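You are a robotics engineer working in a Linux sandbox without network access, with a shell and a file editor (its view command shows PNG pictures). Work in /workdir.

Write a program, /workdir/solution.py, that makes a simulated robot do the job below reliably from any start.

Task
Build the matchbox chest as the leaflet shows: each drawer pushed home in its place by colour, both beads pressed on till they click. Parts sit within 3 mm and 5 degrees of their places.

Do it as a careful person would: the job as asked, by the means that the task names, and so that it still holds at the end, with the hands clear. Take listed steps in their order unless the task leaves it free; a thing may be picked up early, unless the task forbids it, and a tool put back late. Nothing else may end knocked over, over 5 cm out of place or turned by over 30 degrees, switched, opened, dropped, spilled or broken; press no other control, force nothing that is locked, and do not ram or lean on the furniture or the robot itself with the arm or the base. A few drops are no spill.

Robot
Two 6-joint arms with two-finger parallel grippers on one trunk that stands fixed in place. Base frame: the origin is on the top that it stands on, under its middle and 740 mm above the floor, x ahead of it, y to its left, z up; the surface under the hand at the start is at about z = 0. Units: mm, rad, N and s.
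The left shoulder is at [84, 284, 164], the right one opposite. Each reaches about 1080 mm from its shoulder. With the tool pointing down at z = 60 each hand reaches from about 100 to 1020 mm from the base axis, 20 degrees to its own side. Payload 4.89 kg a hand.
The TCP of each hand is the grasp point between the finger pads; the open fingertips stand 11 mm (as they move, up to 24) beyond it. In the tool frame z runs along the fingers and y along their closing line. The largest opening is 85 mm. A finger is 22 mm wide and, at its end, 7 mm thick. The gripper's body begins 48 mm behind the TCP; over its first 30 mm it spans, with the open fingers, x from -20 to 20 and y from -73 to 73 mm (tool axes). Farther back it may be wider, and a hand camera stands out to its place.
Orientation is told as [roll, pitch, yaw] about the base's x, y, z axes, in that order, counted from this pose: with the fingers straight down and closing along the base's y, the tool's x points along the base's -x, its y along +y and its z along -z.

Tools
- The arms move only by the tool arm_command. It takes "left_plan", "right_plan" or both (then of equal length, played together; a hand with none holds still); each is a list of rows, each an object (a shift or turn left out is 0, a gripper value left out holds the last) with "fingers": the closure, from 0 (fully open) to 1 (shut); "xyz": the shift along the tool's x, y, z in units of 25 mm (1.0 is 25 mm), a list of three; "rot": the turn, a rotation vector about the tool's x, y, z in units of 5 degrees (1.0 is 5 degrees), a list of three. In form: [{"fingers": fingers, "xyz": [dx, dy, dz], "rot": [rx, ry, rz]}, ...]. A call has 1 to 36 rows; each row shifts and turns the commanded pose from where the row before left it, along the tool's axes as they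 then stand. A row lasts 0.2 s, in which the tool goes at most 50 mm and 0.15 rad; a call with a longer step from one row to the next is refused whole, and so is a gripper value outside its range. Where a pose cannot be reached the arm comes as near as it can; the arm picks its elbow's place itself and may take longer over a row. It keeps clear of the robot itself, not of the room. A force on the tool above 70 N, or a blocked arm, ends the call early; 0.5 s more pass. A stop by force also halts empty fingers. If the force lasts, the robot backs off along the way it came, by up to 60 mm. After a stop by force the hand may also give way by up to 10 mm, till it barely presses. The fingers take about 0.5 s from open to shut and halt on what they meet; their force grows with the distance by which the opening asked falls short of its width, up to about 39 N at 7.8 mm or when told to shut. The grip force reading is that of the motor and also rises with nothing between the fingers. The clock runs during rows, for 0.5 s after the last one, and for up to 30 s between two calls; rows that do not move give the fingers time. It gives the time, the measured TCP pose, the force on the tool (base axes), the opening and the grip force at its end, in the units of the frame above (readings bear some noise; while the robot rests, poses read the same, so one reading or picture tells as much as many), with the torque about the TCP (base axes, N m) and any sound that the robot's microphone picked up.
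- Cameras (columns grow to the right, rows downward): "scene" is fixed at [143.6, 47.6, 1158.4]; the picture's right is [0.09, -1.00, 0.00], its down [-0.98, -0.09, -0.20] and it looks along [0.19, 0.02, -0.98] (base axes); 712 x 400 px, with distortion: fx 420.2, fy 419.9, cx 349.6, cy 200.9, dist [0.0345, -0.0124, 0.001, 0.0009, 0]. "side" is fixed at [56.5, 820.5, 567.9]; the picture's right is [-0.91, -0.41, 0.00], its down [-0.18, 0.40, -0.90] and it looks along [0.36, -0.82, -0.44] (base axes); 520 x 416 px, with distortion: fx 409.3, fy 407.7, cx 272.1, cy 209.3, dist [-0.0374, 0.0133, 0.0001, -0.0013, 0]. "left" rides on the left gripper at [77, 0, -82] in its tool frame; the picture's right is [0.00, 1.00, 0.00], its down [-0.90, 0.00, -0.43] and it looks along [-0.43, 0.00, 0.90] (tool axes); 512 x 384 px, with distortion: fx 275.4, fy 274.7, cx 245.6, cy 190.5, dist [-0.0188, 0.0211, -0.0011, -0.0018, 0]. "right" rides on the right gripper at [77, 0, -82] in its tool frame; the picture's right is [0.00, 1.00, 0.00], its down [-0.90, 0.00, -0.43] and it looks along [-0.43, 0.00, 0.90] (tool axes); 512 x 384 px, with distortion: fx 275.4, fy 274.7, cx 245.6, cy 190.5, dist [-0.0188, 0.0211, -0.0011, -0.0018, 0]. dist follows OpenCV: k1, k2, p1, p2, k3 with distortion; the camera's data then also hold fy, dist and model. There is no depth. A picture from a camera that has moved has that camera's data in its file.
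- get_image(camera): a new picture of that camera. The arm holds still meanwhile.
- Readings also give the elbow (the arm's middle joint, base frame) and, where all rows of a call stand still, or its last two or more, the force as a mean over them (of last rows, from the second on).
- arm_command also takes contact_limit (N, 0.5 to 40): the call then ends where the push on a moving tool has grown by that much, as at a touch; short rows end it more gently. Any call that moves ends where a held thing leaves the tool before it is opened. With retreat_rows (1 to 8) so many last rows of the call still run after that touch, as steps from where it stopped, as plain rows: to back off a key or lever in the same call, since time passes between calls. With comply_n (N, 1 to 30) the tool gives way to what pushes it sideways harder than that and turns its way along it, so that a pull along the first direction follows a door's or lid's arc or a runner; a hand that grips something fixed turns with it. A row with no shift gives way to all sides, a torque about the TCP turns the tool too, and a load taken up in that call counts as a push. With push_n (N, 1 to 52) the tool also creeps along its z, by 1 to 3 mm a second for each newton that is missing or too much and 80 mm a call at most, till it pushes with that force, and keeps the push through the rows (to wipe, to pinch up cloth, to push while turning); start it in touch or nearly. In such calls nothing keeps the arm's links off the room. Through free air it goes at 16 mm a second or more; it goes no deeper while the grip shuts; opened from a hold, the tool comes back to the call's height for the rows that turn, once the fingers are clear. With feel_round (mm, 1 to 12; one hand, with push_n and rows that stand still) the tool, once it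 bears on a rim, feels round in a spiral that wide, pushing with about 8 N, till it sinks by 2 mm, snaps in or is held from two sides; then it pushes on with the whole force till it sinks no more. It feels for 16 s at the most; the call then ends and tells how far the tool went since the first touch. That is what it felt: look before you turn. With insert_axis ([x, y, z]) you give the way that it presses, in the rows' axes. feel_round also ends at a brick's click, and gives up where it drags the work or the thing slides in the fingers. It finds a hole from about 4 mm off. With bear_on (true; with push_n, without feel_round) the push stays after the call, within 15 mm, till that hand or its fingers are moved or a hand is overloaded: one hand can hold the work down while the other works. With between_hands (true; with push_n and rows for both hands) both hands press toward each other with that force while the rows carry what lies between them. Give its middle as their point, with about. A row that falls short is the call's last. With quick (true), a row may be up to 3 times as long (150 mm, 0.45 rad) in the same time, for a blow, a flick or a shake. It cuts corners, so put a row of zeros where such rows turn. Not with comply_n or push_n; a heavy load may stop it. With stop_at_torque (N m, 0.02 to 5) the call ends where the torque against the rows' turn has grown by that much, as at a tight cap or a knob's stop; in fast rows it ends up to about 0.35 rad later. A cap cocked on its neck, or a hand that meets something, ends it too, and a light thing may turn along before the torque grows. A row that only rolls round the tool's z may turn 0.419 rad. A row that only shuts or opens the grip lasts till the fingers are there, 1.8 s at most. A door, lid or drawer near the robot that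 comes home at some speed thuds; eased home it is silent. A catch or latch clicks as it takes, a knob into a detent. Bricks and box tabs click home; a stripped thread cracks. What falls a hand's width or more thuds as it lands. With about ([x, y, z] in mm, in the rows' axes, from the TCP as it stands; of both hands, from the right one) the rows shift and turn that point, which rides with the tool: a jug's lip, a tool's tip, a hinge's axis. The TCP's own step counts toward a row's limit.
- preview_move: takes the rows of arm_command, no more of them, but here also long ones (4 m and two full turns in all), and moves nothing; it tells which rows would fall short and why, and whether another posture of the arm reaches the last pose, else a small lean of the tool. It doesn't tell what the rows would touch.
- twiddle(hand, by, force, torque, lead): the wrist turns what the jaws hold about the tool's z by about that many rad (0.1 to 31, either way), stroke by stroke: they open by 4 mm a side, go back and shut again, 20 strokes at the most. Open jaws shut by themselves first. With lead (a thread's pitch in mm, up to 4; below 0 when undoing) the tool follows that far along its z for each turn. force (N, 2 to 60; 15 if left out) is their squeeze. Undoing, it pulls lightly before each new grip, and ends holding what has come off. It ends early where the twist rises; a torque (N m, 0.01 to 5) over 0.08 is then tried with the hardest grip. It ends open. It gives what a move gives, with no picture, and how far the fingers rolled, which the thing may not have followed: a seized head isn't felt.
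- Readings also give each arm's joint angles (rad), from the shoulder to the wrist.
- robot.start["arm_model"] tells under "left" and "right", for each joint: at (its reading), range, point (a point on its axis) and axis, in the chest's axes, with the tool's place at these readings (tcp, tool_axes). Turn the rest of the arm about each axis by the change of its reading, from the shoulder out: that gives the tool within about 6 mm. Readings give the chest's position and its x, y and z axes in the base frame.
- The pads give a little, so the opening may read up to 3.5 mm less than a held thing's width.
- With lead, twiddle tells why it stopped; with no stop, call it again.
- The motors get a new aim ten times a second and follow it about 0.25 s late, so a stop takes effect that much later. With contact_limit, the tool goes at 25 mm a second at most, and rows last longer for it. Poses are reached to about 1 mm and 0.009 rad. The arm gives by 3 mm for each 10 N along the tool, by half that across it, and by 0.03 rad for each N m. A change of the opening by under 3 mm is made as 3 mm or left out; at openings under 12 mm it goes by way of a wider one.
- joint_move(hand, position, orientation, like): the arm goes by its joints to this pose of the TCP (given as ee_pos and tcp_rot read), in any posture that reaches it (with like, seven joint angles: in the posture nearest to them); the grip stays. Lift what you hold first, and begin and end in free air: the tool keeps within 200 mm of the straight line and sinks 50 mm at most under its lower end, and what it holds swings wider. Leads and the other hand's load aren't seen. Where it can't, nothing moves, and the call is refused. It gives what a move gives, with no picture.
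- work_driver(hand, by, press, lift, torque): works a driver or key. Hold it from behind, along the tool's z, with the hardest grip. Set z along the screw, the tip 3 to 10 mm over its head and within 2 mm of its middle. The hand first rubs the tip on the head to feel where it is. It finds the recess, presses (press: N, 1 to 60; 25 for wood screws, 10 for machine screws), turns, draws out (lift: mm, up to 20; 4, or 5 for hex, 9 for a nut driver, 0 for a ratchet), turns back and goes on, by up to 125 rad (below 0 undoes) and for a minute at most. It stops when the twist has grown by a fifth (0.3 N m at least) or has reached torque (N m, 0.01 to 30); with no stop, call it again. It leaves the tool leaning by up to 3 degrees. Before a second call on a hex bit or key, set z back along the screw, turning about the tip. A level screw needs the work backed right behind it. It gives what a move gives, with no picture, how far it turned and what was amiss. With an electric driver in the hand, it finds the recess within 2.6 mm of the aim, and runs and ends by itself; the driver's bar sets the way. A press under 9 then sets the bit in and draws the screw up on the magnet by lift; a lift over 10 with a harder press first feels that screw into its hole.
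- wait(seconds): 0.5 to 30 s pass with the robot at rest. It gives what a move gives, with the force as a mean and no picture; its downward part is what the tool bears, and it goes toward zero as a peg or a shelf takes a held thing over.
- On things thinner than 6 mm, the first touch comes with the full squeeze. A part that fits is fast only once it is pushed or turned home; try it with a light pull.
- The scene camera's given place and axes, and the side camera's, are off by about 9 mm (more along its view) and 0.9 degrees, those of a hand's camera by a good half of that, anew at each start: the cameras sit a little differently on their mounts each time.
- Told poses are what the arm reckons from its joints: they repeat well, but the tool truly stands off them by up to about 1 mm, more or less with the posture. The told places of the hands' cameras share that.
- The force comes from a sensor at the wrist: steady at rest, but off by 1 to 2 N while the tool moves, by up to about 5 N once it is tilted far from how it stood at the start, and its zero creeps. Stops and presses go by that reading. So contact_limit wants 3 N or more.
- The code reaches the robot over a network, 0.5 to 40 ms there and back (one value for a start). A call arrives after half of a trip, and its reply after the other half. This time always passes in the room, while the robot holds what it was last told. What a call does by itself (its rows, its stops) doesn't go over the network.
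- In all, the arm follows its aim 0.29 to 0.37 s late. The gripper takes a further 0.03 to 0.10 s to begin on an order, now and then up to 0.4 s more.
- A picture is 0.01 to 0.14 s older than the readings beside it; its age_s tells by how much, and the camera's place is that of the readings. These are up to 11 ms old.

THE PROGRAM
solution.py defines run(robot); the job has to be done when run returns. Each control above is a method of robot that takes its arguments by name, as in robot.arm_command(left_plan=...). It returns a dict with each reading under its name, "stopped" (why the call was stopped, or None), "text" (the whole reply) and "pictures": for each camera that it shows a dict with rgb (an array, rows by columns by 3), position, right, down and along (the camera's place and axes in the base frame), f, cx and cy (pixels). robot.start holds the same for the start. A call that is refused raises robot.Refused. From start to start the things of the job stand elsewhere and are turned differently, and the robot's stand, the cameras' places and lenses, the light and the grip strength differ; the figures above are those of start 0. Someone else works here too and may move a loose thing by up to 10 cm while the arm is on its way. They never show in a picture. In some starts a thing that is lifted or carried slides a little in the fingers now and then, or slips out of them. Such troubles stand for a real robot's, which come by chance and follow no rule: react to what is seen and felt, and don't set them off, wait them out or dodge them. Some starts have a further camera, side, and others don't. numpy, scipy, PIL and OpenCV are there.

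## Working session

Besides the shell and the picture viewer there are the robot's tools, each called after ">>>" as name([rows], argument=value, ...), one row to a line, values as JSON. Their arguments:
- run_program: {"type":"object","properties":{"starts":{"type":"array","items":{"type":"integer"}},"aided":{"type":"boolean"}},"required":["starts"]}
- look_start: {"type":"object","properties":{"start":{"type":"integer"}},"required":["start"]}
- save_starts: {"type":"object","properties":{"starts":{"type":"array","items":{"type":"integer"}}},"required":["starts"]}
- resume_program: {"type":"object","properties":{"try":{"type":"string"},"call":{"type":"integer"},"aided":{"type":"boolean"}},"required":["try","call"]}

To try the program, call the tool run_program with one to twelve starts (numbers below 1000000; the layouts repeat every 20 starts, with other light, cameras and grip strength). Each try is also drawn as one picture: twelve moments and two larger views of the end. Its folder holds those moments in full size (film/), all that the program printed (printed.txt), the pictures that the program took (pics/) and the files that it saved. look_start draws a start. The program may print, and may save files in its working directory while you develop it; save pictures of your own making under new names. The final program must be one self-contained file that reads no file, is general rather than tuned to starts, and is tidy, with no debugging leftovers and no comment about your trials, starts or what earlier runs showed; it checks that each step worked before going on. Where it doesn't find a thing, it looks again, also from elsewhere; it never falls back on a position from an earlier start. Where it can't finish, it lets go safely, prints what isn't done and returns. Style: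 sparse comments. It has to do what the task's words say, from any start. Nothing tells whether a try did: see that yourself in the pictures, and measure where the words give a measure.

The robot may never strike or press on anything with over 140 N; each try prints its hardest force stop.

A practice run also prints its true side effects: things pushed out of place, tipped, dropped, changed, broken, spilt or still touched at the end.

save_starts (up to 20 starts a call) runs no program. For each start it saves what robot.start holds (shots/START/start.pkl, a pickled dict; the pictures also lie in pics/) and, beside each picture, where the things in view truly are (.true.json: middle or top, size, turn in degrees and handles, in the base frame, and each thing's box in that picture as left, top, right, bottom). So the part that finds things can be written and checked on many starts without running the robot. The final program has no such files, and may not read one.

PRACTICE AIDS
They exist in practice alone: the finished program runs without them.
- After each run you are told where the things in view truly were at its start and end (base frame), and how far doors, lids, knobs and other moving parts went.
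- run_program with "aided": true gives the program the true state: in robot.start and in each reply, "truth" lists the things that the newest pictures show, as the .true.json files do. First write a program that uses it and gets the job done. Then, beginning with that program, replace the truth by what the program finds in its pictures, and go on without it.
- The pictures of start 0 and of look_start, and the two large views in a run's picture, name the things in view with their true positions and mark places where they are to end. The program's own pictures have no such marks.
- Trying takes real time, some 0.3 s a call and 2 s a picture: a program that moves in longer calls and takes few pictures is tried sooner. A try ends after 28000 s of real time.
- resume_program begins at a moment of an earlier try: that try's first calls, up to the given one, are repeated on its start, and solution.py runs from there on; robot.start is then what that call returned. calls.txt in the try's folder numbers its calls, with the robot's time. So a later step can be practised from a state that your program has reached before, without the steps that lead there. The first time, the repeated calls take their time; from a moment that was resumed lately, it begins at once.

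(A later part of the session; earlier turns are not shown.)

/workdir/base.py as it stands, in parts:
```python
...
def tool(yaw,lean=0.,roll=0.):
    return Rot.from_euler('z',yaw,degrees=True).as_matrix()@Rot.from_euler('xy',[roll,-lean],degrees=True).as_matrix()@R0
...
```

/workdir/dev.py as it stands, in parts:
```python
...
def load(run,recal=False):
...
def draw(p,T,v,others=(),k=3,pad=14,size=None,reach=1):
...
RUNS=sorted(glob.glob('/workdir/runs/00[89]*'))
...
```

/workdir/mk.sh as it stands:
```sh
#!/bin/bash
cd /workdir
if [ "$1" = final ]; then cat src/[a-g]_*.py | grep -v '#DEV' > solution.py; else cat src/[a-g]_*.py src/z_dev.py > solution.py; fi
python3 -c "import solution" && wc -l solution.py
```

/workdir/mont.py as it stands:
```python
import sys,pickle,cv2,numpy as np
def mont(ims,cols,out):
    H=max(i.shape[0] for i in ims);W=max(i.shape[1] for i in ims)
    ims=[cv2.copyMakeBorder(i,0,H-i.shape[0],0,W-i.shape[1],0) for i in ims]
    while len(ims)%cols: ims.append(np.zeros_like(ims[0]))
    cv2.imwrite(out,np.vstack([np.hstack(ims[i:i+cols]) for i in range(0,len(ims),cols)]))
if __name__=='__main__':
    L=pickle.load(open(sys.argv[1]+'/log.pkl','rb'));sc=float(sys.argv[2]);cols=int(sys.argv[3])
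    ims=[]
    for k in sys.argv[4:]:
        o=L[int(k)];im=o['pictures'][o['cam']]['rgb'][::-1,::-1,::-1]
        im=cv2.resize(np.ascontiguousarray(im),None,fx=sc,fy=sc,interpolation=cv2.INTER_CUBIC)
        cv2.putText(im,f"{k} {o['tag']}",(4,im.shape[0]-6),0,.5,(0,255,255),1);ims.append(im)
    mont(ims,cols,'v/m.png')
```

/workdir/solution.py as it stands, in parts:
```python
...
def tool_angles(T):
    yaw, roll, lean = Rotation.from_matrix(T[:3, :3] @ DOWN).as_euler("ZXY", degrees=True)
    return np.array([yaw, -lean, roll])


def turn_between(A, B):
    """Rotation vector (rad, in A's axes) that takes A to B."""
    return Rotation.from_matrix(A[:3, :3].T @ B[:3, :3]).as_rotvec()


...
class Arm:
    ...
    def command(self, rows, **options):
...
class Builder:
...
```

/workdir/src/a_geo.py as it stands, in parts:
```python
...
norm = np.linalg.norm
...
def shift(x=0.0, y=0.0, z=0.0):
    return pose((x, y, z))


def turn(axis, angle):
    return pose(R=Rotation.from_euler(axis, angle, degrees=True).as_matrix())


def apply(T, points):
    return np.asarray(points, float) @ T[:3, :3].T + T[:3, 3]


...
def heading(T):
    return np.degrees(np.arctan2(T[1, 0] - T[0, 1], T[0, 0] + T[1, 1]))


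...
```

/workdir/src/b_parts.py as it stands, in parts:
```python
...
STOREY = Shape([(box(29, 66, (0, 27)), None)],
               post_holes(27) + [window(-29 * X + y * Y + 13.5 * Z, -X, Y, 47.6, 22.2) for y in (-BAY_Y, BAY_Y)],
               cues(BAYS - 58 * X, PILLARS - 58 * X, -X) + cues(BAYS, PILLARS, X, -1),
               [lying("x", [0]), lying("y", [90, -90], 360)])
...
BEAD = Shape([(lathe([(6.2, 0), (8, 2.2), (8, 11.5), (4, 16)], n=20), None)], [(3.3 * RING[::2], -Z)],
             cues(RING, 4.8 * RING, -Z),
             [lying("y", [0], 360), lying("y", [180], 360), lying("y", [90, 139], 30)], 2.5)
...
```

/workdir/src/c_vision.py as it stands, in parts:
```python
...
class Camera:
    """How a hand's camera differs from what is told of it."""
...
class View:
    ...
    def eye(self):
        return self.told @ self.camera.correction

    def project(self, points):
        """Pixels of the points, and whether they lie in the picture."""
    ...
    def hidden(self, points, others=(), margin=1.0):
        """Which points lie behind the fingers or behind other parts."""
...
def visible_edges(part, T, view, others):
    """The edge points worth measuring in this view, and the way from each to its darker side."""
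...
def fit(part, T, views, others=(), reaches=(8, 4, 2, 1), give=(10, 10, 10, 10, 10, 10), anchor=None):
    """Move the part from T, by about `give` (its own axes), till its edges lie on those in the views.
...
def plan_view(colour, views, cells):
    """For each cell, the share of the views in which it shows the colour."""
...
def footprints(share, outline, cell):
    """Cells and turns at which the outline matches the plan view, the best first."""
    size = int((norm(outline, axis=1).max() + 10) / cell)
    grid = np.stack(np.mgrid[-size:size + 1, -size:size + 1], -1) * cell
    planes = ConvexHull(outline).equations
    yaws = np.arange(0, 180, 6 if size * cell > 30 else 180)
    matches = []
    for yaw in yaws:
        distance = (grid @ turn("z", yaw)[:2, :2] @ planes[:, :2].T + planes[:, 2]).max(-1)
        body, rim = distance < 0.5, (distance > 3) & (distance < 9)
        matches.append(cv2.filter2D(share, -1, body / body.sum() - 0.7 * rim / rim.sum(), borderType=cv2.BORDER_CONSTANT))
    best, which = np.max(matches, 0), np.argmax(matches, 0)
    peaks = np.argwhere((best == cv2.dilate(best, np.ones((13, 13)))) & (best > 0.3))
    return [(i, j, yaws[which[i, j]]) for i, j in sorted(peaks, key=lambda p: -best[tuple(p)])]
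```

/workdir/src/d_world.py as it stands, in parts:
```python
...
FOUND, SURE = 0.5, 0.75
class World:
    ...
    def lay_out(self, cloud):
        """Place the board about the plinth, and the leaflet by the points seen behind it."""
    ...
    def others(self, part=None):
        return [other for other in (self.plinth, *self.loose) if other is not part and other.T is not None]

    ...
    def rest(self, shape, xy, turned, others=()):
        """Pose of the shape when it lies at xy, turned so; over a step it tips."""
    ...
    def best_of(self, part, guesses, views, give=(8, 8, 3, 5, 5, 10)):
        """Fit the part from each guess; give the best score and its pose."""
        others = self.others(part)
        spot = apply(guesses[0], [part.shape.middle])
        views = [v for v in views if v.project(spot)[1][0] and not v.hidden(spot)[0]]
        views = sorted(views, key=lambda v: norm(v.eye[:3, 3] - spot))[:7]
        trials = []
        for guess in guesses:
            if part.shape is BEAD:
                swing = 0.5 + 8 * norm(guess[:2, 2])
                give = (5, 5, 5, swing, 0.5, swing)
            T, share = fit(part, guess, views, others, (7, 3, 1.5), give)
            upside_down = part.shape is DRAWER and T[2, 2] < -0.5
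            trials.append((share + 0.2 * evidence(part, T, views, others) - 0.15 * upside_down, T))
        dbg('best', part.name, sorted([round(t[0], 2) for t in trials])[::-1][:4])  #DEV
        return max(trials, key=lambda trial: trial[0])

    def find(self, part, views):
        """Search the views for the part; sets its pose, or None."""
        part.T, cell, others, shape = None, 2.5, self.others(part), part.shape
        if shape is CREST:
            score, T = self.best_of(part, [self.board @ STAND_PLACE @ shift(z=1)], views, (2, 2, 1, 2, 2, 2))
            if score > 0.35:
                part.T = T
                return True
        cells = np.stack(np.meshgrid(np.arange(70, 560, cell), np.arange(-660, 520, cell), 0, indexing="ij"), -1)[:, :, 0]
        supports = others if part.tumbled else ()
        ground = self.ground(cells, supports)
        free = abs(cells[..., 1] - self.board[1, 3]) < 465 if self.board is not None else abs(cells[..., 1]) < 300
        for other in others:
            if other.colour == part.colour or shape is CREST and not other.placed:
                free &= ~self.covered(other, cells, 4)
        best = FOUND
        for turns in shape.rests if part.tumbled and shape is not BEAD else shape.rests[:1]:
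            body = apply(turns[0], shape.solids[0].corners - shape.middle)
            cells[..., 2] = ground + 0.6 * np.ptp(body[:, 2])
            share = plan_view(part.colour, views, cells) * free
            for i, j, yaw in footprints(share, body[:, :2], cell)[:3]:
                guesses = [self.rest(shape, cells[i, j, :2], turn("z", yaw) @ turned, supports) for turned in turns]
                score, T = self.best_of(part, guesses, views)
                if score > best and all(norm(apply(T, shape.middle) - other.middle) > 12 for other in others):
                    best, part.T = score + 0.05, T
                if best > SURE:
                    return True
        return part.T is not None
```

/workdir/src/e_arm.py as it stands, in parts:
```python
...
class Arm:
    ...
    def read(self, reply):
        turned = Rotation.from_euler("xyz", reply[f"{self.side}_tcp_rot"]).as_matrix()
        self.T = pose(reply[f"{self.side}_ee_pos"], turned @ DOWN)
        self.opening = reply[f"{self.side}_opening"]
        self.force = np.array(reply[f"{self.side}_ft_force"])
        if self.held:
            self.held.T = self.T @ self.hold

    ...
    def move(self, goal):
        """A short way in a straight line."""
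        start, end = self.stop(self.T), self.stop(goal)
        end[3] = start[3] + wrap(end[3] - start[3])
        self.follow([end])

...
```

>>> run_program(starts=[0], aided=true)

```text
start 0: the program ran to its end; ended at 302 s after 257 calls; force stops 0; side effects: none; picture: runs/011_start0/film.png
truly, at the start (base frame, mm): chest storey middle [483.0, 49.0, 26.0], turned 107.0 degrees; matchbox drawer middle [464.0, -279.0, 22.0], turned -56.0 degrees; matchbox drawer middle [439.0, -362.0, 22.0], turned -90.0 degrees; chest storey middle [376.0, 75.0, 26.0], turned -90.0 degrees; matchbox drawer middle [390.0, -463.0, 22.0], turned -170.0 degrees; matchbox drawer middle [326.0, -284.0, 22.0], turned -147.0 degrees; chest storey middle [240.0, 102.0, 26.0], turned -75.0 degrees; matchbox drawer middle [314.0, -362.0, 22.0], turned -90.0 degrees; matchbox drawer middle [286.0, -448.0, 22.0], turned 144.0 degrees; chest top middle [462.0, 228.0, 17.0], turned -23.0 degrees; crest middle [284.0, 225.0, 33.0], turned -90.0 degrees; corner bead middle [254.0, -15.0, 20.0], turned -165.0 degrees; corner bead middle [195.0, -88.0, 8.0], turned -40.0 degrees; chest kit leaflet middle [642.0, -137.0, 133.0], turned -91.0 degrees; chest plinth middle [389.0, -120.0, 68.0], turned -90.0 degrees; chest kit board middle [374.0, -120.0, 11.0], turned -90.0 degrees
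truly, at the end (base frame, mm): chest storey middle [483.0, 49.0, 26.0], turned 107.0 degrees; matchbox drawer middle [464.0, -279.0, 22.0], turned -56.0 degrees; matchbox drawer middle [439.0, -362.0, 22.0], turned -90.0 degrees; chest storey middle [390.0, -120.0, 65.0], turned -90.0 degrees; matchbox drawer middle [390.0, -463.0, 22.0], turned -170.0 degrees; matchbox drawer middle [326.0, -284.0, 22.0], turned -147.0 degrees; chest storey middle [390.0, -120.0, 38.0], turned -90.0 degrees; matchbox drawer middle [314.0, -362.0, 22.0], turned -90.0 degrees; matchbox drawer middle [286.0, -448.0, 22.0], turned 144.0 degrees; chest top middle [462.0, 228.0, 17.0], turned -23.0 degrees; crest middle [284.0, 225.0, 33.0], turned -90.0 degrees; corner bead middle [254.0, -15.0, 20.0], turned -165.0 degrees; corner bead middle [195.0, -88.0, 8.0], turned -40.0 degrees; beech block middle [284.0, -695.0, 14.0], turned -90.0 degrees; chest plinth middle [389.0, -120.0, 68.0], turned -90.0 degrees; chest kit board middle [374.0, -120.0, 11.0], turned -90.0 degrees
[257 302s p66] CRASH Traceback (most recent call last): /   File "solution.py", line 1367, in run /     try: _run(Spy(robot)) /          ~~~~^^^^^^^^^^^^ /   File "solution.py", line 1331, in run /     Builder(robot).build() /     ~~~~~~~~~~~~~~~~~~~~^^ /   File "solution.py", line 1320, in build /     self.search(part) /     ~~~~~~~~~~~^^^^^^ /   File "solution.py", line 962, in search /     raise Trouble(f"a {part.name} is not to be seen") / <run_path>.Trouble: a storey is not to be seen /
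```

```bash
cd /workdir; cat runs/011_start0/dbg.txt | cut -c1-170 | grep -v 'found \(red\|blue\|green\)' | head -90
```

```text
[40 44s p12] cal right [ 0.3  0.9 -7.1] 880
[78 84s p24] cal left [-2.7 -2.5 -3.3] 1488
[78 84s p24] best plinth [(0.67)]
[78 84s p24] best plinth [(0.28)]
[78 84s p24] best storey [(0.91), (0.87)]
[78 84s p24] found storey [240.3 101.3  25.4] y-75 t0
[78 84s p24] best storey [(0.89), (0.71)]
[78 84s p24] found storey [376.3  74.4  25.6] y-90 t1
[78 84s p24] best storey [(0.36), (0.23)]
[78 84s p24] best storey [(0.08), (0.07)]
[78 84s p24] found storey None
[78 84s p24] best top [(1.07), (0.6)]
[78 84s p24] found top [462.2 227.6  16.2] y-23 t0
[78 84s p24] best blue drawer [(0.9), (0.62), (0.13), (0.13)]
[78 84s p24] best green drawer [(0.81), (0.55), (0.28), (0.22)]
[78 84s p24] best red drawer [(0.82), (0.62), (0.22), (0.2)]
[78 84s p24] best blue drawer [(0.82), (0.57), (0.33), (0.16)]
[78 84s p24] best green drawer [(0.85), (0.59), (0.26), (0.22)]
[78 84s p24] best red drawer [(0.83), (0.62), (0.26), (0.21)]
[78 84s p24] best bead [(0.8)]
[78 84s p24] found bead [254.2 -15.7  20.8] y-90 t0
[78 84s p24] best bead [(0.89)]
[78 84s p24] found bead [195.1 -88.7   7.8] y-90 t0
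[78 84s p24] best crest [(0.53)]
[78 84s p24] found crest [284.3 224.2  32.7] y-90 t0
[78 84s p24] ===== storey 1
[84 103s p26] best storey [(0.98), (0.56)]
[84 103s p26] examined storey [240.6 101.7  25.5] y-75 t0 0.98 2
[86 103s p26] plan left cost 0.0 72 [-75.   0.  -0.] [-90.  -0.  -0.]
[95 112s p29] refit plinth [ 0.57  0.03 -0.31] -0.04 0.63
[98 116s p30] hover storey [-0.33 -0.11  0.29] [0.45 0.07] 0.91
[104 124s p30] settle 4 [0.41 0.31]
[106 127s p30] down [ 0.39  0.09 -0.06] [ 0.1 -0.4  0.1]
[112 135s p30] settle 1 [0.19 0.4 ]
[113 135s p31] in hand storey [-0.08 -0.16 -0.1 ] [-0.11 -0.01 -0.27] 0.87
[118 142s p31] settle 4 [0.83 0.41]
[120 149s p31] insert storey (0, 0) left 0.61 short 0 [0.51 0.7  0.6 ] [-0.2 -1.   0.6]
[132 159s p34] refit plinth [ 0.1   0.31 -0.11] -0.14 0.47
[132 159s p34] refit storey [ 0.11  0.67 -0.14] -0.03 0.8
[132 159s p34] verify storey [ 0.22  0.33 -0.09] 0.8 0.82
[132 159s p34] ===== storey 2
[138 170s p36] best storey [(0.94), (0.59)]
[138 170s p36] examined storey [376.4  74.6  25.7] y-90 t0 0.94 2
[140 170s p36] plan left cost 0.0 72 [-90.  -0.  -0.] [-90.  -0.  -0.]
[143 175s p37] hover storey [-0.35  0.17  0.44] [0.58 0.11] 0.97
[145 177s p37] settle 1 [0.3  0.28]
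[147 181s p37] down [-0.01 -0.59  0.36] [ 0.  -0.6  1.2]
[154 190s p37] settle 2 [0.44 0.15]
[155 190s p38] in hand storey [-0.28 -0.17 -0.4 ] [-0.11 -0.05  0.12] 0.84
[160 197s p38] settle 4 [0.44 0.14]
[162 199s p38] insert storey (0, 0) left 71.89 short 0 [ 0.76 -0.18 71.89] [-0.8 -0.7  0.5]
[163 200s p38] settle 0 [0.38 0.14]
[164 200s p39] in hand storey [-0.36 -0.42 -0.27] [-0.18 -0.04  0.14] 0.83
[169 207s p39] settle 4 [0.98 0.16]
[171 213s p39] insert storey (0, 0) left 0.42 short 0 [ 0.18 -0.51  0.42] [-1.  -0.9  0.6]
[183 223s p42] refit plinth [-0.31 -0.36  1.39] 0.01 0.42
[183 223s p42] refit storey [0. 0. 0.] -0.03 0.0
[183 223s p42] refit storey [ 0.56 -0.38  0.13] 0.06 0.67
[183 223s p42] verify storey [ 1.05 -0.08 -1.3 ] 0.8 0.7
[183 223s p42] ===== storey 3
[257 302s p66] best storey [(0.35), (0.3)]
[257 302s p66] best storey [(0.15), (0.04)]
[257 302s p66] best storey [(0.01), (0.01)]
[257 302s p66] best storey [(0.35), (0.3)]
[257 302s p66] best storey [(0.15), (0.04)]
[257 302s p66] best storey [(0.02), (0.02)]
[257 302s p66] best storey [(0.23), (0.08)]
[257 302s p66] best storey [(0.35), (-0.06)]
[257 302s p66] best storey [(0.18), (0.05)]
[257 302s p66] CRASH Traceback (most recent call last): /   File "solution.py", line 1367, in run /     try: _run(Spy(robot)) /          ~~~~^^^^^^^^^^^^ /   File "soluti
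[257 302s p66] cpu 19
```

View /workdir/runs/011_start0/film.png

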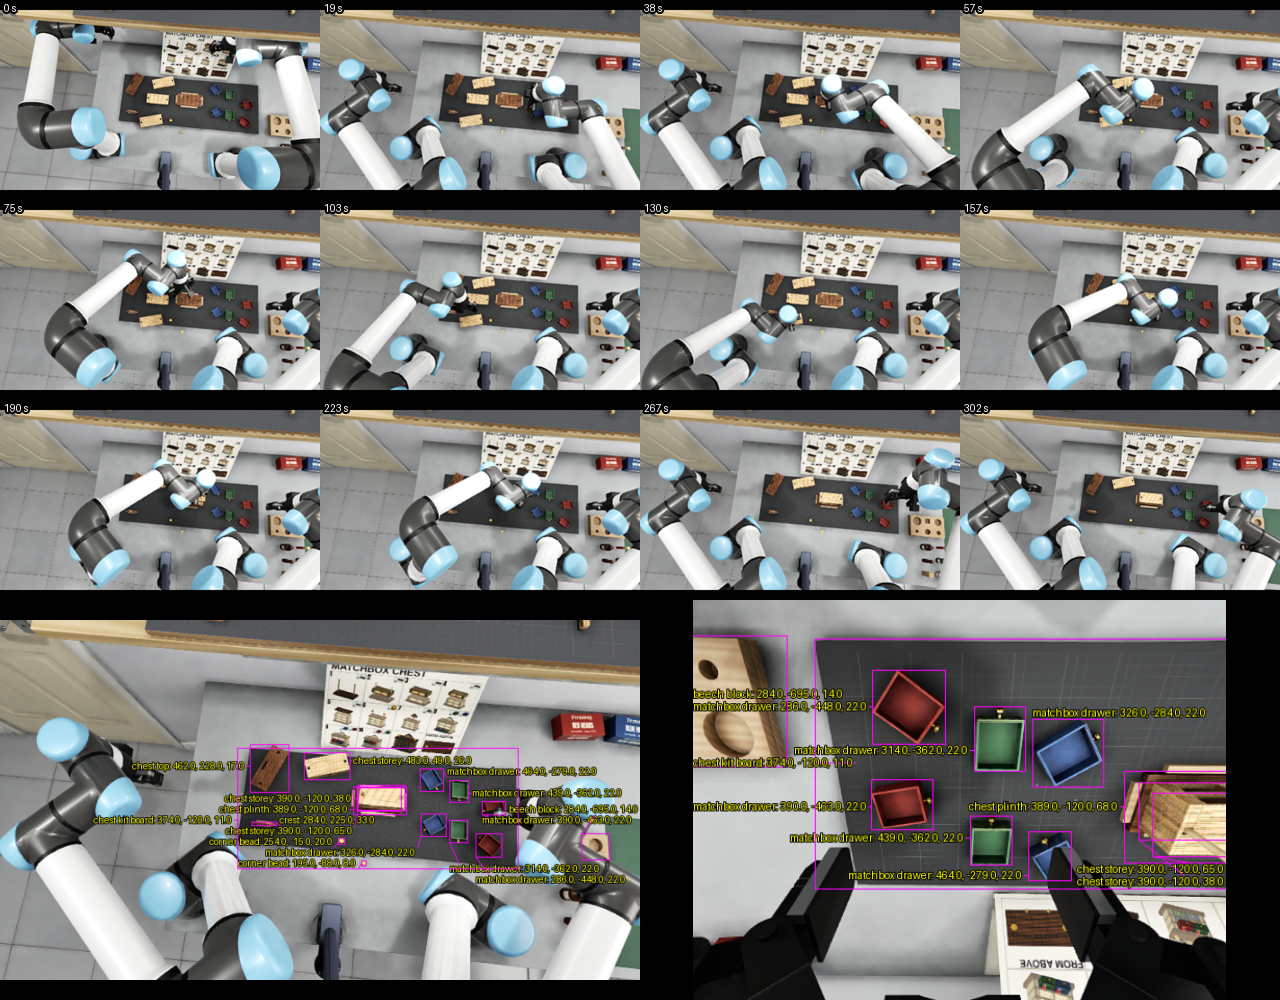

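```bash
cd /workdir && cat >> dev.py <<'E'
def load2(run):
    run=glob.glob(f'/workdir/runs/{run}*')[0] if not run.startswith('/') else run
    D=pickle.load(open(run+'/log.pkl','rb'));cams={}
    for n,(c,k) in D['cams'].items():cams[n]=Camera();cams[n].correction,cams[n].cast=c,k
    V=[]
    for o in D['log']:
        p=dict(o['pic']);p['rgb']=cv2.imdecode(p['rgb'],1)
        v=View(p,cams[o['cam']],o['T'],o['opening']);v.o=o;v.side=o['cam'];V.append(v)
    return V,cams
def world_at(v):
    W=World()
    for q,(T,pl) in zip([W.plinth]+W.loose,v.o['parts']):q.T,q.placed=T,pl
    if W.plinth.T is not None:W.lay_out(np.zeros((0,3)))
    return W
def full(v,W=None,k=1):
    im=cv2.resize(np.ascontiguousarray(v.rgb[...,::-1]),None,fx=k,fy=k,interpolation=cv2.INTER_CUBIC)
    for p in (W.others() if W else ()):
        ch,ow=visible_edges(p,p.T,v,W.others(p))
        for a in v.project(apply(p.T,p.shape.point[ch]))[0]:cv2.circle(im,tuple((((a+.5)*k-.5)*4).round().astype(int)),3,(255,0,255),-1,cv2.LINE_AA,2)
    return np.ascontiguousarray(im[::-1,::-1])
E
cat > t11.py <<'E'
from dev import *
def dbg(*a):print(*a)
import dev;dev.dbg=dbg
V,c=load2('011');W=world_at(V[24]);C=V[:24]
cell=2.5
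cells = np.stack(np.meshgrid(np.arange(70, 560, cell), np.arange(-660, 520, cell), 0, indexing="ij"), -1)[:, :, 0];cells[...,2]=12+16
sh=plan_view('wood',C,cells)
im=cv2.resize((sh[::-1,::-1]*255).astype(np.uint8),None,fx=2,fy=2)
print([(cells[i,j,:2],y) for i,j,y in footprints(sh,STOREY.solids[0].corners[:,:2],cell)])
mont([cv2.cvtColor(im,8)]+[np.hstack([full(V[i]),full(V[i+1])]) for i in (12,)],1,'v/m.png')
E
OMP_NUM_THREADS=1 python3 t11.py
```

```text
[(array([240. , 102.5]), np.int64(18)), (array([ 280., -615.]), np.int64(90)), (array([ 282.5, -615. ]), np.int64(90)), (array([ 285., -615.]), np.int64(90)), (array([ 287.5, -615. ]), np.int64(90)), (array([375. ,  67.5]), np.int64(0)), (array([475. ,  42.5]), np.int64(18)), (array([502.5,   7.5]), np.int64(96)), (array([380. ,  17.5]), np.int64(0)), (array([422.5, 487.5]), np.int64(90)), (array([425. , 487.5]), np.int64(90)), (array([427.5, 487.5]), np.int64(90)), (array([430. , 487.5]), np.int64(90)), (array([432.5, 487.5]), np.int64(90)), (array([435. , 487.5]), np.int64(90)), (array([437.5, 487.5]), np.int64(90)), (array([440. , 487.5]), np.int64(90)), (array([442.5, 487.5]), np.int64(90))]
```

View /workdir/v/m.png

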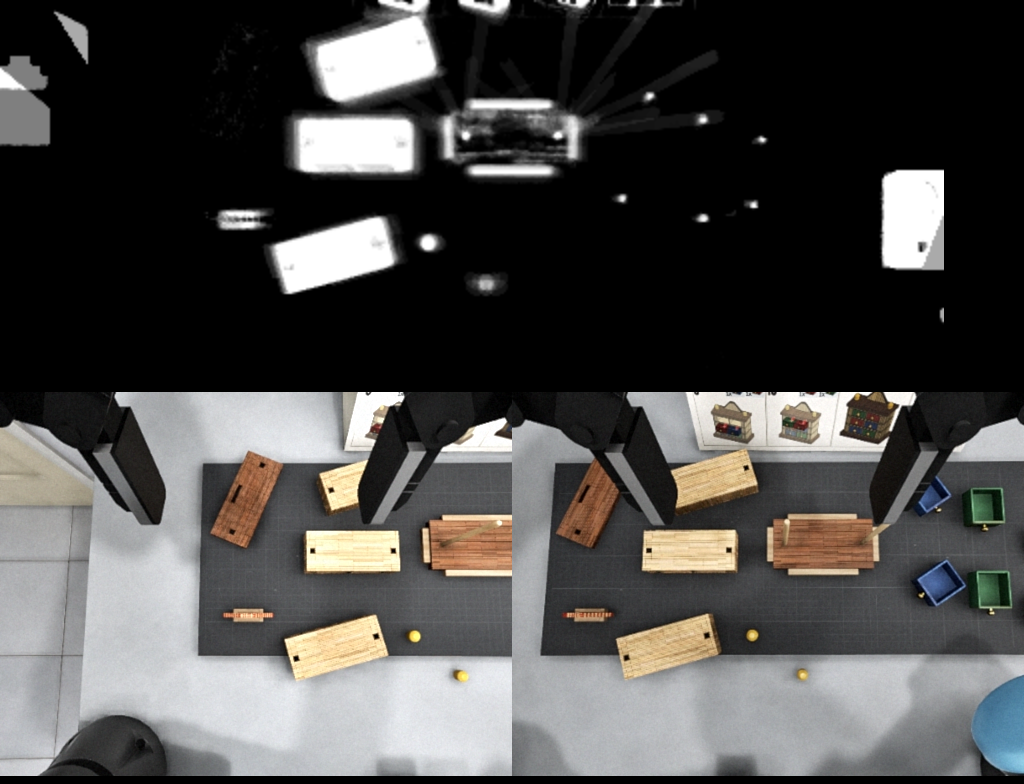

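```bash
cd /workdir && python3 - <<'E'
p='src/c_vision.py';s=open(p).read()
s=s.replace("size = int((norm(outline, axis=1).max() + 10) / cell)","size = int((norm(outline, axis=1).max() + 13) / cell)")
s=s.replace("body, rim = distance < 0.5, (distance > 3) & (distance < 9)","body, rim = np.clip(-distance, -2, 2) + 2, np.maximum(distance - 2, 0) * (distance < 12)")
s=s.replace("yaws = np.arange(0, 180, 6 if size * cell > 30 else 180)","yaws = np.arange(0, 180, 6 if size * cell > 33 else 180)")
open(p,'w').write(s)
p='src/d_world.py';s=open(p).read()
s=s.replace("""            T, share = fit(part, guess, views, others, (7, 3, 1.5), give)
""","""            T, share = fit(part, guess, views, others, (7, 3, 1.5) if part.shape.radius < 50 else (10, 7, 3, 1.5), give)
""")
open(p,'w').write(s)
E
cat > t12.py <<'E'
from dev import *
import dev
L=[]
dev.dbg=lambda *a:L.append(a)
sets=[(r,) for r in RUNS]+[('011',)]
for (run,) in sets[int(sys.argv[1])::2]:
    if run in RUNS:
        V,cams=load(run);C=[v for v in V if v.tag=='cal']
    else:
        V,cams=load2(run);C=V[:24]
    W=World();t0=time.time();W.find(W.plinth,C);W.lay_out(np.zeros((0,3)));out=[]
    for p in W.loose:
        L.clear();W.find(p,C);out.append(p.name[:2]+':'+('' if p.T is not None else 'NONE')+'/'.join(f'{l[2][0]*100:.0f}' for l in L))
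    print(run[-7:],' '.join(out),round(time.time()-t0),flush=True)
E
export OMP_NUM_THREADS=1; python3 t12.py 0 & python3 t12.py 1; wait
```

```text
_start3 st:96 st:99 st:86 to:105 bl:87 gr:80 re:66/71 bl:88 gr:87 re:66 be:81 be:73 cr:52 8
start12 st:93 st:94 st:81 to:103 bl:87 gr:81 re:57/72 bl:78 gr:78 re:57 be:66/82 be:66/29/10 cr:61 8
start15 st:85 st:85 st:79 to:104 bl:83 gr:86 re:88 bl:75 gr:87 re:72 be:89 be:81 cr:50 8
start10 st:90 st:89 st:79 to:100 bl:79 gr:86 re:66/57 bl:82 gr:81 re:57 be:74 be:81 cr:49 8
_start5 st:84 st:84 st:86 to:99 bl:78 gr:87 re:78 bl:84 gr:77 re:68 be:88 be:82 cr:56 8
start17 st:88 st:96 st:82 to:82 bl:93 gr:87 re:90 bl:90 gr:84 re:69 be:79 be:85 cr:51 8
_start9 st:96 st:93 st:85 to:102 bl:91 gr:89 re:82 bl:81 gr:72 re:60 be:72 be:73 cr:56 8
_start7 st:94 st:94 st:82 to:92 bl:94 gr:92 re:67/77 bl:89 gr:87 re:67 be:87 be:78 cr:47 8
011 st:91 st:91 st:NONE25/18/14 to:107 bl:90 gr:81 re:82 bl:82 gr:84 re:83 be:80 be:89 cr:53 8
```

```bash
cd /workdir && cat > t11.py <<'E'
from dev import *
import dev;dev.dbg=lambda *a:print(*a)
V,c=load2('011');W=world_at(V[24]);C=V[:24]
cell=2.5
cells = np.stack(np.meshgrid(np.arange(70, 560, cell), np.arange(-660, 520, cell), 0, indexing="ij"), -1)[:, :, 0];cells[...,2]=12+16
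sh=plan_view('wood',C,cells)
F=footprints(sh,STOREY.solids[0].corners[:,:2],cell);print([(cells[i,j,:2].tolist(),int(y)) for i,j,y in F][:9])
p=W.storeys[2];g=shift(483,49,12)@turn('z',197)
spot=apply(g,[p.shape.middle]);vs=[v for v in C if v.project(spot)[1][0] and not v.hidden(spot)[0]];vs=sorted(vs, key=lambda v: norm(v.eye[:3, 3] - spot))[:7]
print(len(vs));print(W.best_of(p,[g],C))
mont([draw(p,g,v,W.others(p),size=300) for v in vs],4,'v/m.png')
E
OMP_NUM_THREADS=1 python3 t11.py
```

```text
[([240.0, 100.0], 18), ([377.5, 75.0], 0), ([285.0, -620.0], 78), ([475.0, 45.0], 18), ([500.0, 10.0], 90), ([432.5, 490.0], 96), ([410.0, -155.0], 150), ([407.5, -90.0], 24)]
7
best storey [np.float64(0.96)]
(np.float64(0.9621796788358605), array([[-9.57692698e-01,  2.87667457e-01, -8.49296632e-03,
         4.83407918e+02],
       [-2.87699142e-01, -9.57716879e-01,  2.75376986e-03,
         4.84739031e+01],
       [-7.34168723e-03,  5.08068441e-03,  9.99960142e-01,
         1.21238910e+01],
       [ 0.00000000e+00,  0.00000000e+00,  0.00000000e+00,
         1.00000000e+00]]))
```

View /workdir/v/m.png

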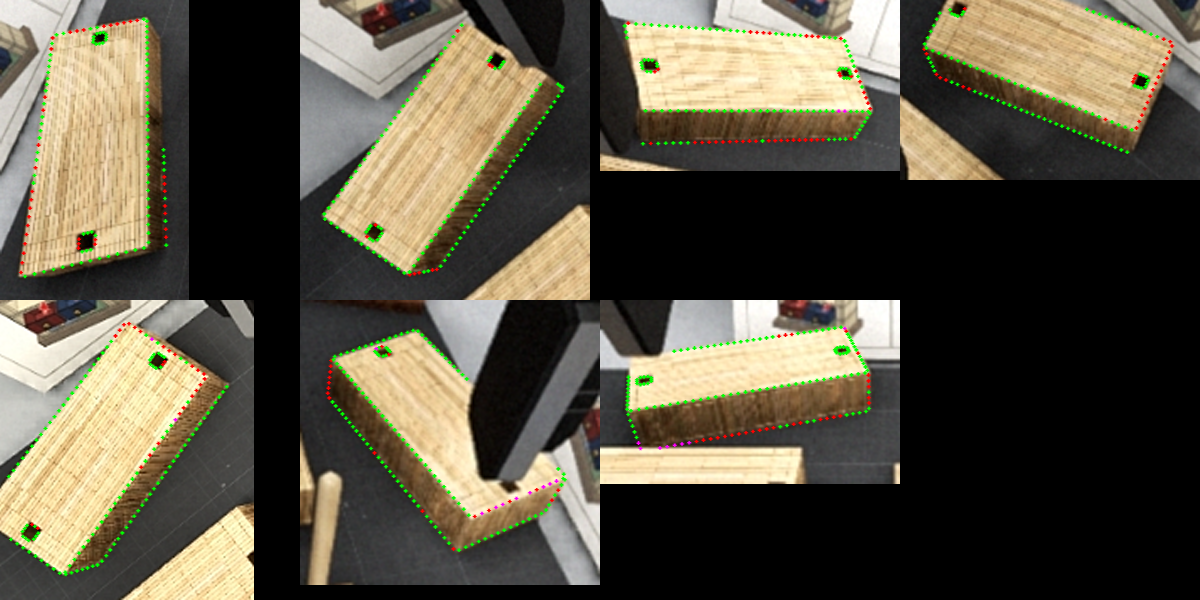

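```bash
cd /workdir && python3 - <<'E'
p='src/d_world.py';s=open(p).read()
a=s.index("        best = FOUND\n")
s=s[:a]+'''        places = []
        for turns in shape.rests if part.tumbled and shape is not BEAD else shape.rests[:1]:
            body = apply(turns[0], shape.solids[0].corners - shape.middle)
            cells[..., 2] = ground + np.ptp(body[:, 2]) / 2
            share = plan_view(part.colour, views, cells) * free
            places += [(cells[i, j, :2], yaw, turns) for i, j, yaw in footprints(share, body[:, :2], cell)[:3]]
        best = FOUND
        for nudge in ((0, 0), (6, 0), (-6, 0), (0, 6), (0, -6)):
            for xy, yaw, turns in places:
                guesses = [self.rest(shape, xy + nudge, turn("z", yaw) @ turned, supports) for turned in turns]
                score, T = self.best_of(part, guesses, views)
                if score > best and all(norm(apply(T, shape.middle) - other.middle) > 12 for other in others):
                    best, part.T = score + 0.05, T
                if best > SURE:
                    break
            if part.T is not None:
                return True
        return False
'''
s=s.replace("(7, 3, 1.5) if part.shape.radius < 50 else (10, 7, 3, 1.5)","(7, 3, 1.5)")
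open(p,'w').write(s)
E
export OMP_NUM_THREADS=1; python3 t12.py 0 & python3 t12.py 1; wait; ./mk.sh
```

```text
_start3 st:96 st:99 st:86 to:105 bl:87 gr:80 re:66/71 bl:88 gr:87 re:71 be:73 be:81 cr:52 8
start12 st:93 st:94 st:81 to:103 bl:87 gr:81 re:56/72 bl:78 gr:78 re:56 be:66/82 be:66/32/10 cr:61 9
start15 st:85 st:85 st:78 to:104 bl:83 gr:86 re:88 bl:75 gr:87 re:72 be:89 be:81 cr:50 8
start10 st:90 st:89 st:79 to:100 bl:79 gr:86 re:66/57 bl:82 gr:81 re:57 be:74 be:81 cr:49 8
_start5 st:84 st:84 st:86 to:100 bl:78 gr:87 re:78 bl:84 gr:80 re:68 be:88 be:82 cr:56 8
start17 st:88 st:96 st:81 to:82 bl:93 gr:87 re:90 bl:90 gr:84 re:69 be:85 be:79 cr:51 8
_start9 st:96 st:93 st:84 to:102 bl:91 gr:89 re:82 bl:81 gr:72 re:60 be:72 be:73 cr:56 8
_start7 st:94 st:94 st:82 to:92 bl:94 gr:93 re:67/77 bl:89 gr:87 re:67 be:78 be:87 cr:47 8
011 st:91 st:89 st:95 to:107 bl:90 gr:81 re:82 bl:82 gr:84 re:83 be:80 be:89 cr:53 8
1376 solution.py
```

```bash
cd /workdir && sed -n '112,122p;154,172p' runs/011_start0/calls.txt | cut -c1-260
```

```text
112 135.2 s arm_command
113 135.3 s get_image
114 136.6 s arm_command
115 137.9 s arm_command
116 139.2 s arm_command
117 140.5 s arm_command
118 141.8 s arm_command
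119 148.2 s arm_command
120 149.3 s arm_command
121 150.4 s arm_command
122 151.9 s arm_command
154 190.2 s arm_command
155 190.3 s get_image
156 191.7 s arm_command
157 192.9 s arm_command
158 194.2 s arm_command
159 195.5 s arm_command
160 196.8 s arm_command
161 198.1 s arm_command
162 199.2 s arm_command
163 200.5 s arm_command
164 200.5 s get_image
165 201.9 s arm_command
166 203.2 s arm_command
167 204.5 s arm_command
168 205.8 s arm_command
169 207.1 s arm_command
170 212.1 s arm_command
171 213.2 s arm_command
172 214.3 s arm_command
```

```bash
cd /workdir && cat > x.sh <<'E'
#!/bin/bash
cd /workdir; cat src/[a-g]_*.py src/z_dev.py $1 > solution.py; python3 -c "import solution"
E
chmod +x x.sh; mkdir -p x; cat > x/a.py <<'E'
def _run(robot):
    B=Builder(robot);arm=B.left;T0=arm.T.copy()
    dbg('T0',T0[:3,3],tool_angles(T0))
    def rel(d,rot=(0,0,0),extra=2,**k):
        a=arm.T.copy();r=arm.command([{'xyz':(np.array(d,float)@a[:3,:3]/25).tolist(),'rot':(np.array(rot,float)@a[:3,:3]/5).tolist()}]+[{}]*extra,**k)
        dbg('cmd',d,rot,'got',(arm.T-a)[:3,3].round(2),(a[:3,:3]@np.degrees(turn_between(a,arm.T))).round(2),'at',(arm.T-T0)[:3,3].round(2))
    for d in ([0,0,0],[0,0,0],[.2,0,0],[.2,0,0],[.2,0,0],[-.2,0,0],[-.2,0,0],[-.2,0,0],[.5,0,0],[.5,0,0],[-.5,0,0],[-.5,0,0],[0,.5,0],[0,.5,0],[0,-.5,0],[0,-.5,0],[1,0,0],[-1,0,0],[1,0,0],[-1,0,0],[0,1,0],[0,-1,0],[0,0,3],[0,0,-3],[0,0,3],[0,0,-3],[0,0,3],[0,0,-3],[0,0,20],[0,0,-20],[0,0,20],[0,0,-20]):rel(d)
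    for r in ([0,0,.3],[0,0,-.3],[0,0,1],[0,0,-1],[0,.3,0],[0,-.3,0]):rel([0,0,0],r)
    for d in ([0,0,20],[0,0,-20],[0,0,20],[0,0,-20]):rel(d,contact_limit=10)
E
./x.sh x/a.py
```

```text
(no output)
```

>>> resume_program(try="011_start0", call=160)

```text
start 0: the program ran to its end; ended at 254 s after 42 calls; force stops 0; side effects: chest storey is still touched; picture: runs/012_start0/film.png
truly, at the start (base frame, mm): chest storey middle [483.0, 49.0, 26.0], turned 107.0 degrees; matchbox drawer middle [464.0, -279.0, 22.0], turned -56.0 degrees; matchbox drawer middle [439.0, -362.0, 22.0], turned -90.0 degrees; chest storey middle [376.0, 75.0, 26.0], turned -90.0 degrees; matchbox drawer middle [390.0, -463.0, 22.0], turned -170.0 degrees; matchbox drawer middle [326.0, -284.0, 22.0], turned -147.0 degrees; chest storey middle [240.0, 102.0, 26.0], turned -75.0 degrees; matchbox drawer middle [314.0, -362.0, 22.0], turned -90.0 degrees; matchbox drawer middle [286.0, -448.0, 22.0], turned 144.0 degrees; chest top middle [462.0, 228.0, 17.0], turned -23.0 degrees; crest middle [284.0, 225.0, 33.0], turned -90.0 degrees; corner bead middle [254.0, -15.0, 20.0], turned -165.0 degrees; corner bead middle [195.0, -88.0, 8.0], turned -40.0 degrees; chest kit leaflet middle [642.0, -137.0, 133.0], turned -91.0 degrees; chest plinth middle [389.0, -120.0, 68.0], turned -90.0 degrees; chest kit board middle [374.0, -120.0, 11.0], turned -90.0 degrees
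truly, at the end (base frame, mm): chest storey middle [483.0, 49.0, 26.0], turned 107.0 degrees; matchbox drawer middle [464.0, -279.0, 22.0], turned -56.0 degrees; matchbox drawer middle [439.0, -362.0, 22.0], turned -90.0 degrees; chest storey middle [390.0, -121.0, 142.0], turned -90.0 degrees; matchbox drawer middle [390.0, -463.0, 22.0], turned -170.0 degrees; matchbox drawer middle [326.0, -284.0, 22.0], turned -147.0 degrees; chest storey middle [389.0, -119.0, 38.0], turned -90.0 degrees; matchbox drawer middle [314.0, -362.0, 22.0], turned -90.0 degrees; matchbox drawer middle [286.0, -448.0, 22.0], turned 144.0 degrees; chest top middle [462.0, 228.0, 17.0], turned -23.0 degrees; crest middle [284.0, 225.0, 33.0], turned -90.0 degrees; corner bead middle [254.0, -15.0, 20.0], turned -165.0 degrees; corner bead middle [195.0, -88.0, 8.0], turned -40.0 degrees; chest plinth middle [389.0, -120.0, 68.0], turned -90.0 degrees; chest kit board middle [374.0, -120.0, 11.0], turned -90.0 degrees; chest kit leaflet middle [642.0, -137.0, 133.0], turned -91.0 degrees
```

```bash
cd /workdir; cat $(ls -d runs/* | tail -1)/dbg.txt | cut -d']' -f2-
```

```text
 T0 [ 390.9 -120.7  158.8] [-90.12482877  -0.28648248  -0.28647532]
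 cmd [0, 0, 0] (0, 0, 0) got [0. 0. 0.] [0. 0. 0.] at [0. 0. 0.]
 cmd [0, 0, 0] (0, 0, 0) got [0. 0. 0.] [0. 0. 0.] at [0. 0. 0.]
 cmd [0.2, 0, 0] (0, 0, 0) got [0. 0. 0.] [0. 0. 0.] at [0. 0. 0.]
 cmd [0.2, 0, 0] (0, 0, 0) got [0. 0. 0.] [0. 0. 0.] at [0. 0. 0.]
 cmd [0.2, 0, 0] (0, 0, 0) got [0. 0. 0.] [0. 0. 0.] at [0. 0. 0.]
 cmd [-0.2, 0, 0] (0, 0, 0) got [0. 0. 0.] [0. 0. 0.] at [0. 0. 0.]
 cmd [-0.2, 0, 0] (0, 0, 0) got [0. 0. 0.] [0. 0. 0.] at [0. 0. 0.]
 cmd [-0.2, 0, 0] (0, 0, 0) got [0. 0. 0.] [0. 0. 0.] at [0. 0. 0.]
 cmd [0.5, 0, 0] (0, 0, 0) got [0. 0. 0.] [0. 0. 0.] at [0. 0. 0.]
 cmd [0.5, 0, 0] (0, 0, 0) got [0.9 0.1 0.1] [0. 0. 0.] at [0.9 0.1 0.1]
 cmd [-0.5, 0, 0] (0, 0, 0) got [-0.8 -0.1 -0.4] [0. 0. 0.] at [ 0.1  0.  -0.3]
 cmd [-0.5, 0, 0] (0, 0, 0) got [0. 0. 0.] [0. 0. 0.] at [ 0.1  0.  -0.3]
 cmd [0, 0.5, 0] (0, 0, 0) got [0. 0. 0.] [0. 0. 0.] at [ 0.1  0.  -0.3]
 cmd [0, 0.5, 0] (0, 0, 0) got [-0.3  1.   0.7] [0. 0. 0.] at [-0.2  1.   0.4]
 cmd [0, -0.5, 0] (0, 0, 0) got [0. 0. 0.] [0. 0. 0.] at [-0.2  1.   0.4]
 cmd [0, -0.5, 0] (0, 0, 0) got [ 0.1 -0.9 -0.2] [0. 0. 0.] at [-0.1  0.1  0.2]
 cmd [1, 0, 0] (0, 0, 0) got [ 1.   0.  -0.2] [0. 0. 0.] at [0.9 0.1 0. ]
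 cmd [-1, 0, 0] (0, 0, 0) got [-0.9  0.  -0.3] [0. 0. 0.] at [ 0.   0.1 -0.3]
 cmd [1, 0, 0] (0, 0, 0) got [ 0.   0.  -0.1] [0. 0. 0.] at [ 0.   0.1 -0.4]
 cmd [-1, 0, 0] (0, 0, 0) got [0. 0. 0.] [0. 0. 0.] at [ 0.   0.1 -0.4]
 cmd [0, 1, 0] (0, 0, 0) got [-0.2  0.8  0.5] [0. 0. 0.] at [-0.2  0.9  0.1]
 cmd [0, -1, 0] (0, 0, 0) got [ 0.1 -1.1  0. ] [0. 0. 0.] at [-0.1 -0.2  0.1]
 cmd [0, 0, 3] (0, 0, 0) got [0.2 0.1 2.7] [0. 0. 0.] at [ 0.1 -0.1  2.8]
 cmd [0, 0, -3] (0, 0, 0) got [ 0.  -0.1 -2.9] [0. 0. 0.] at [ 0.1 -0.2 -0.1]
 cmd [0, 0, 3] (0, 0, 0) got [-0.3  0.2  2.9] [0. 0. 0.] at [-0.2  0.   2.8]
 cmd [0, 0, -3] (0, 0, 0) got [ 0.2 -0.1 -2.4] [0. 0. 0.] at [ 0.  -0.1  0.4]
 cmd [0, 0, 3] (0, 0, 0) got [0.  0.1 2.8] [0. 0. 0.] at [0.  0.  3.2]
 cmd [0, 0, -3] (0, 0, 0) got [ 0.2 -0.2 -3.4] [0. 0. 0.] at [ 0.2 -0.2 -0.2]
 cmd [0, 0, 20] (0, 0, 0) got [-0.2 -0.1 20.5] [0. 0. 0.] at [ 0.  -0.3 20.3]
 cmd [0, 0, -20] (0, 0, 0) got [ -0.8  -0.1 -20.3] [0. 0. 0.] at [-0.8 -0.4  0. ]
 cmd [0, 0, 20] (0, 0, 0) got [-0.2 -0.2 20.4] [0. 0. 0.] at [-1.  -0.6 20.4]
 cmd [0, 0, -20] (0, 0, 0) got [  0.3   0.3 -20. ] [0. 0. 0.] at [-0.7 -0.3  0.4]
 cmd [0, 0, 0] [0, 0, 0.3] got [0.  0.  0.1] [0. 0. 0.] at [-0.7 -0.3  0.5]
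 cmd [0, 0, 0] [0, 0, -0.3] got [0. 0. 0.] [0. 0. 0.] at [-0.7 -0.3  0.5]
 cmd [0, 0, 0] [0, 0, 1] got [ 0.   0.  -0.2] [ 0.   -0.    1.03] at [-0.7 -0.3  0.3]
 cmd [0, 0, 0] [0, 0, -1] got [ 0.   0.  -0.2] [-0.    0.   -1.03] at [-0.7 -0.3  0.1]
 cmd [0, 0, 0] [0, 0.3, 0] got [0. 0. 0.] [0. 0. 0.] at [-0.7 -0.3  0.1]
 cmd [0, 0, 0] [0, -0.3, 0] got [0. 0. 0.] [0. 0. 0.] at [-0.7 -0.3  0.1]
 cmd [0, 0, 20] (0, 0, 0) got [ 0.  0. 20.] [0. 0. 0.] at [-0.7 -0.3 20.1]
 cmd [0, 0, -20] (0, 0, 0) got [  0.2  -0.4 -20. ] [0. 0. 0.] at [-0.5 -0.7  0.1]
 cmd [0, 0, 20] (0, 0, 0) got [-0.1  0.8 19.7] [0. 0. 0.] at [-0.6  0.1 19.8]
 cmd [0, 0, -20] (0, 0, 0) got [  0.3  -0.4 -19.8] [0. 0. 0.] at [-0.3 -0.3  0. ]
 cpu 0
```

```bash
cd /workdir && cat > tr.py <<'E'
from dev import *
def centre(p):return apply(p.T,(p.shape.corners.min(0)+p.shape.corners.max(0))/2)
def truth_of(v,p):
    key=p.name.split()[-1];c=centre(p)
    ts=[t for t in v.o['truth'] or [] if t['name'].endswith(key)]
    return min(ts,key=lambda t:norm(np.array(t['centre'])-c)) if ts else None
if __name__=='__main__':
    V,c=load2(sys.argv[1])
    print(V[30].o['truth'][0])
    for i in range(int(sys.argv[2]),int(sys.argv[3])):
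        v=V[i];W=world_at(v);out=[]
        for p in [W.plinth]+([W.loose[v.o['held']]] if v.o['held'] is not None else []):
            t=truth_of(v,p)
            if t:out.append(f"{p.name} true {t['centre']} {t['yaw']} est {centre(p).round(1)} {heading(p.T)-90:.1f}")
        print(i,v.T if 0 else v.tool[:3,3],*out)
E
python3 tr.py 011 26 42
```

```text
{'name': 'chest storey', 'centre': [483.0, 49.0, 26.0], 'size': [132.0, 58.0, 27.0], 'yaw': 107.0, 'tilt': 0, 'foot_top_z': [12.0, 39.0]}
26 [ 460.1 -138.2  131.1] plinth true [389.0, -120.0, 68.0] -90.0 est [ 389.  -120.6   68.6] -90.0
27 [ 319.5 -138.3  132.8] plinth true [389.0, -120.0, 68.0] -90.0 est [ 389.  -120.6   68.6] -90.0
28 [ 388.8 -148.4  104. ] plinth true [389.0, -120.0, 68.0] -90.0 est [ 389.  -120.6   68.6] -90.0
29 [239.6 102.   86.7] plinth true [389.0, -120.0, 68.0] -90.0 est [ 389.5 -120.5   68.3] -90.0
30 [ 390.1 -121.2  158.2] plinth true [389.0, -120.0, 68.0] -90.0 est [ 389.5 -120.5   68.3] -90.0 storey true [390.0, -121.0, 142.0] -90.0 est [ 389.9 -120.8  142.8] -89.8
31 [ 459.5 -139.   131.2] plinth true [389.0, -120.0, 68.0] -90.0 est [ 389.5 -120.5   68.3] -90.0
32 [ 319.7 -138.7  131.8] plinth true [389.0, -120.0, 68.0] -90.0 est [ 389.5 -120.5   68.3] -90.0
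33 [ 388.5 -147.8  103.6] plinth true [389.0, -120.0, 68.0] -90.0 est [ 389.5 -120.5   68.3] -90.0
34 [339.   74.5 146.1] plinth true [389.0, -120.0, 68.0] -90.0 est [ 389.6 -120.3   68.2] -90.1
35 [415.6  74.2 147.3] plinth true [389.0, -120.0, 68.0] -90.0 est [ 389.6 -120.3   68.2] -90.1
36 [376.1  75.1  86.2] plinth true [389.0, -120.0, 68.0] -90.0 est [ 389.6 -120.3   68.2] -90.1
37 [ 390.1 -120.1  158.6] plinth true [389.0, -120.0, 68.0] -90.0 est [ 389.6 -120.3   68.2] -90.1 storey true [390.0, -120.0, 142.0] -90.0 est [ 390.  -120.   142.8] -90.1
38 [ 390.5 -120.6  159.2] plinth true [389.0, -120.0, 68.0] -90.0 est [ 389.6 -120.3   68.2] -90.1 storey true [390.0, -120.0, 143.0] -90.0 est [ 390.1 -120.7  143. ] -90.0
39 [ 448.4 -147.6  130. ] plinth true [389.0, -120.0, 68.0] -90.0 est [ 389.6 -120.3   68.2] -90.1
40 [ 331.5 -148.2  129.8] plinth true [389.0, -120.0, 68.0] -90.0 est [ 389.6 -120.3   68.2] -90.1
41 [ 389.5 -147.9  129.9] plinth true [389.0, -120.0, 68.0] -90.0 est [ 389.6 -120.3   68.2] -90.1
```

```bash
cd /workdir && cat > x/a.py <<'E'
def _run(robot):
    B=Builder(robot);arm=B.left;T0=arm.T.copy();T0[:2,3]=389.8,-119.9
    def go(d):
        arm.move(shift(*d)@shift(z=3)@T0);arm.move(shift(*d)@T0)
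    for kw in (dict(contact_limit=5),dict(contact_limit=15),dict(contact_limit=15,comply_n=2)):
        for d in ([0,0,0],[1,0,0],[-1,0,0],[0,1,0],[0,-1,0],[2,0,0],[-2,0,0],[0,2,0],[0,-2,0]):
            go(d);a=arm.T.copy()
            try:r=arm.command([{'xyz':[0,0,2/25]}]*7+[{},{}],**kw)
            except robot.Refused as e:dbg('refused',e);break
            dbg(kw,d,'from',(a-T0)[:3,3].round(1),'to',(arm.T-T0)[:3,3].round(1),arm.force,bool(r['stopped']),(tool_angles(arm.T)-tool_angles(a)).round(1))
            arm.move(shift(z=T0[2,3]-arm.T[2,3])@arm.T)
E
./x.sh x/a.py
```

```text
(no output)
```

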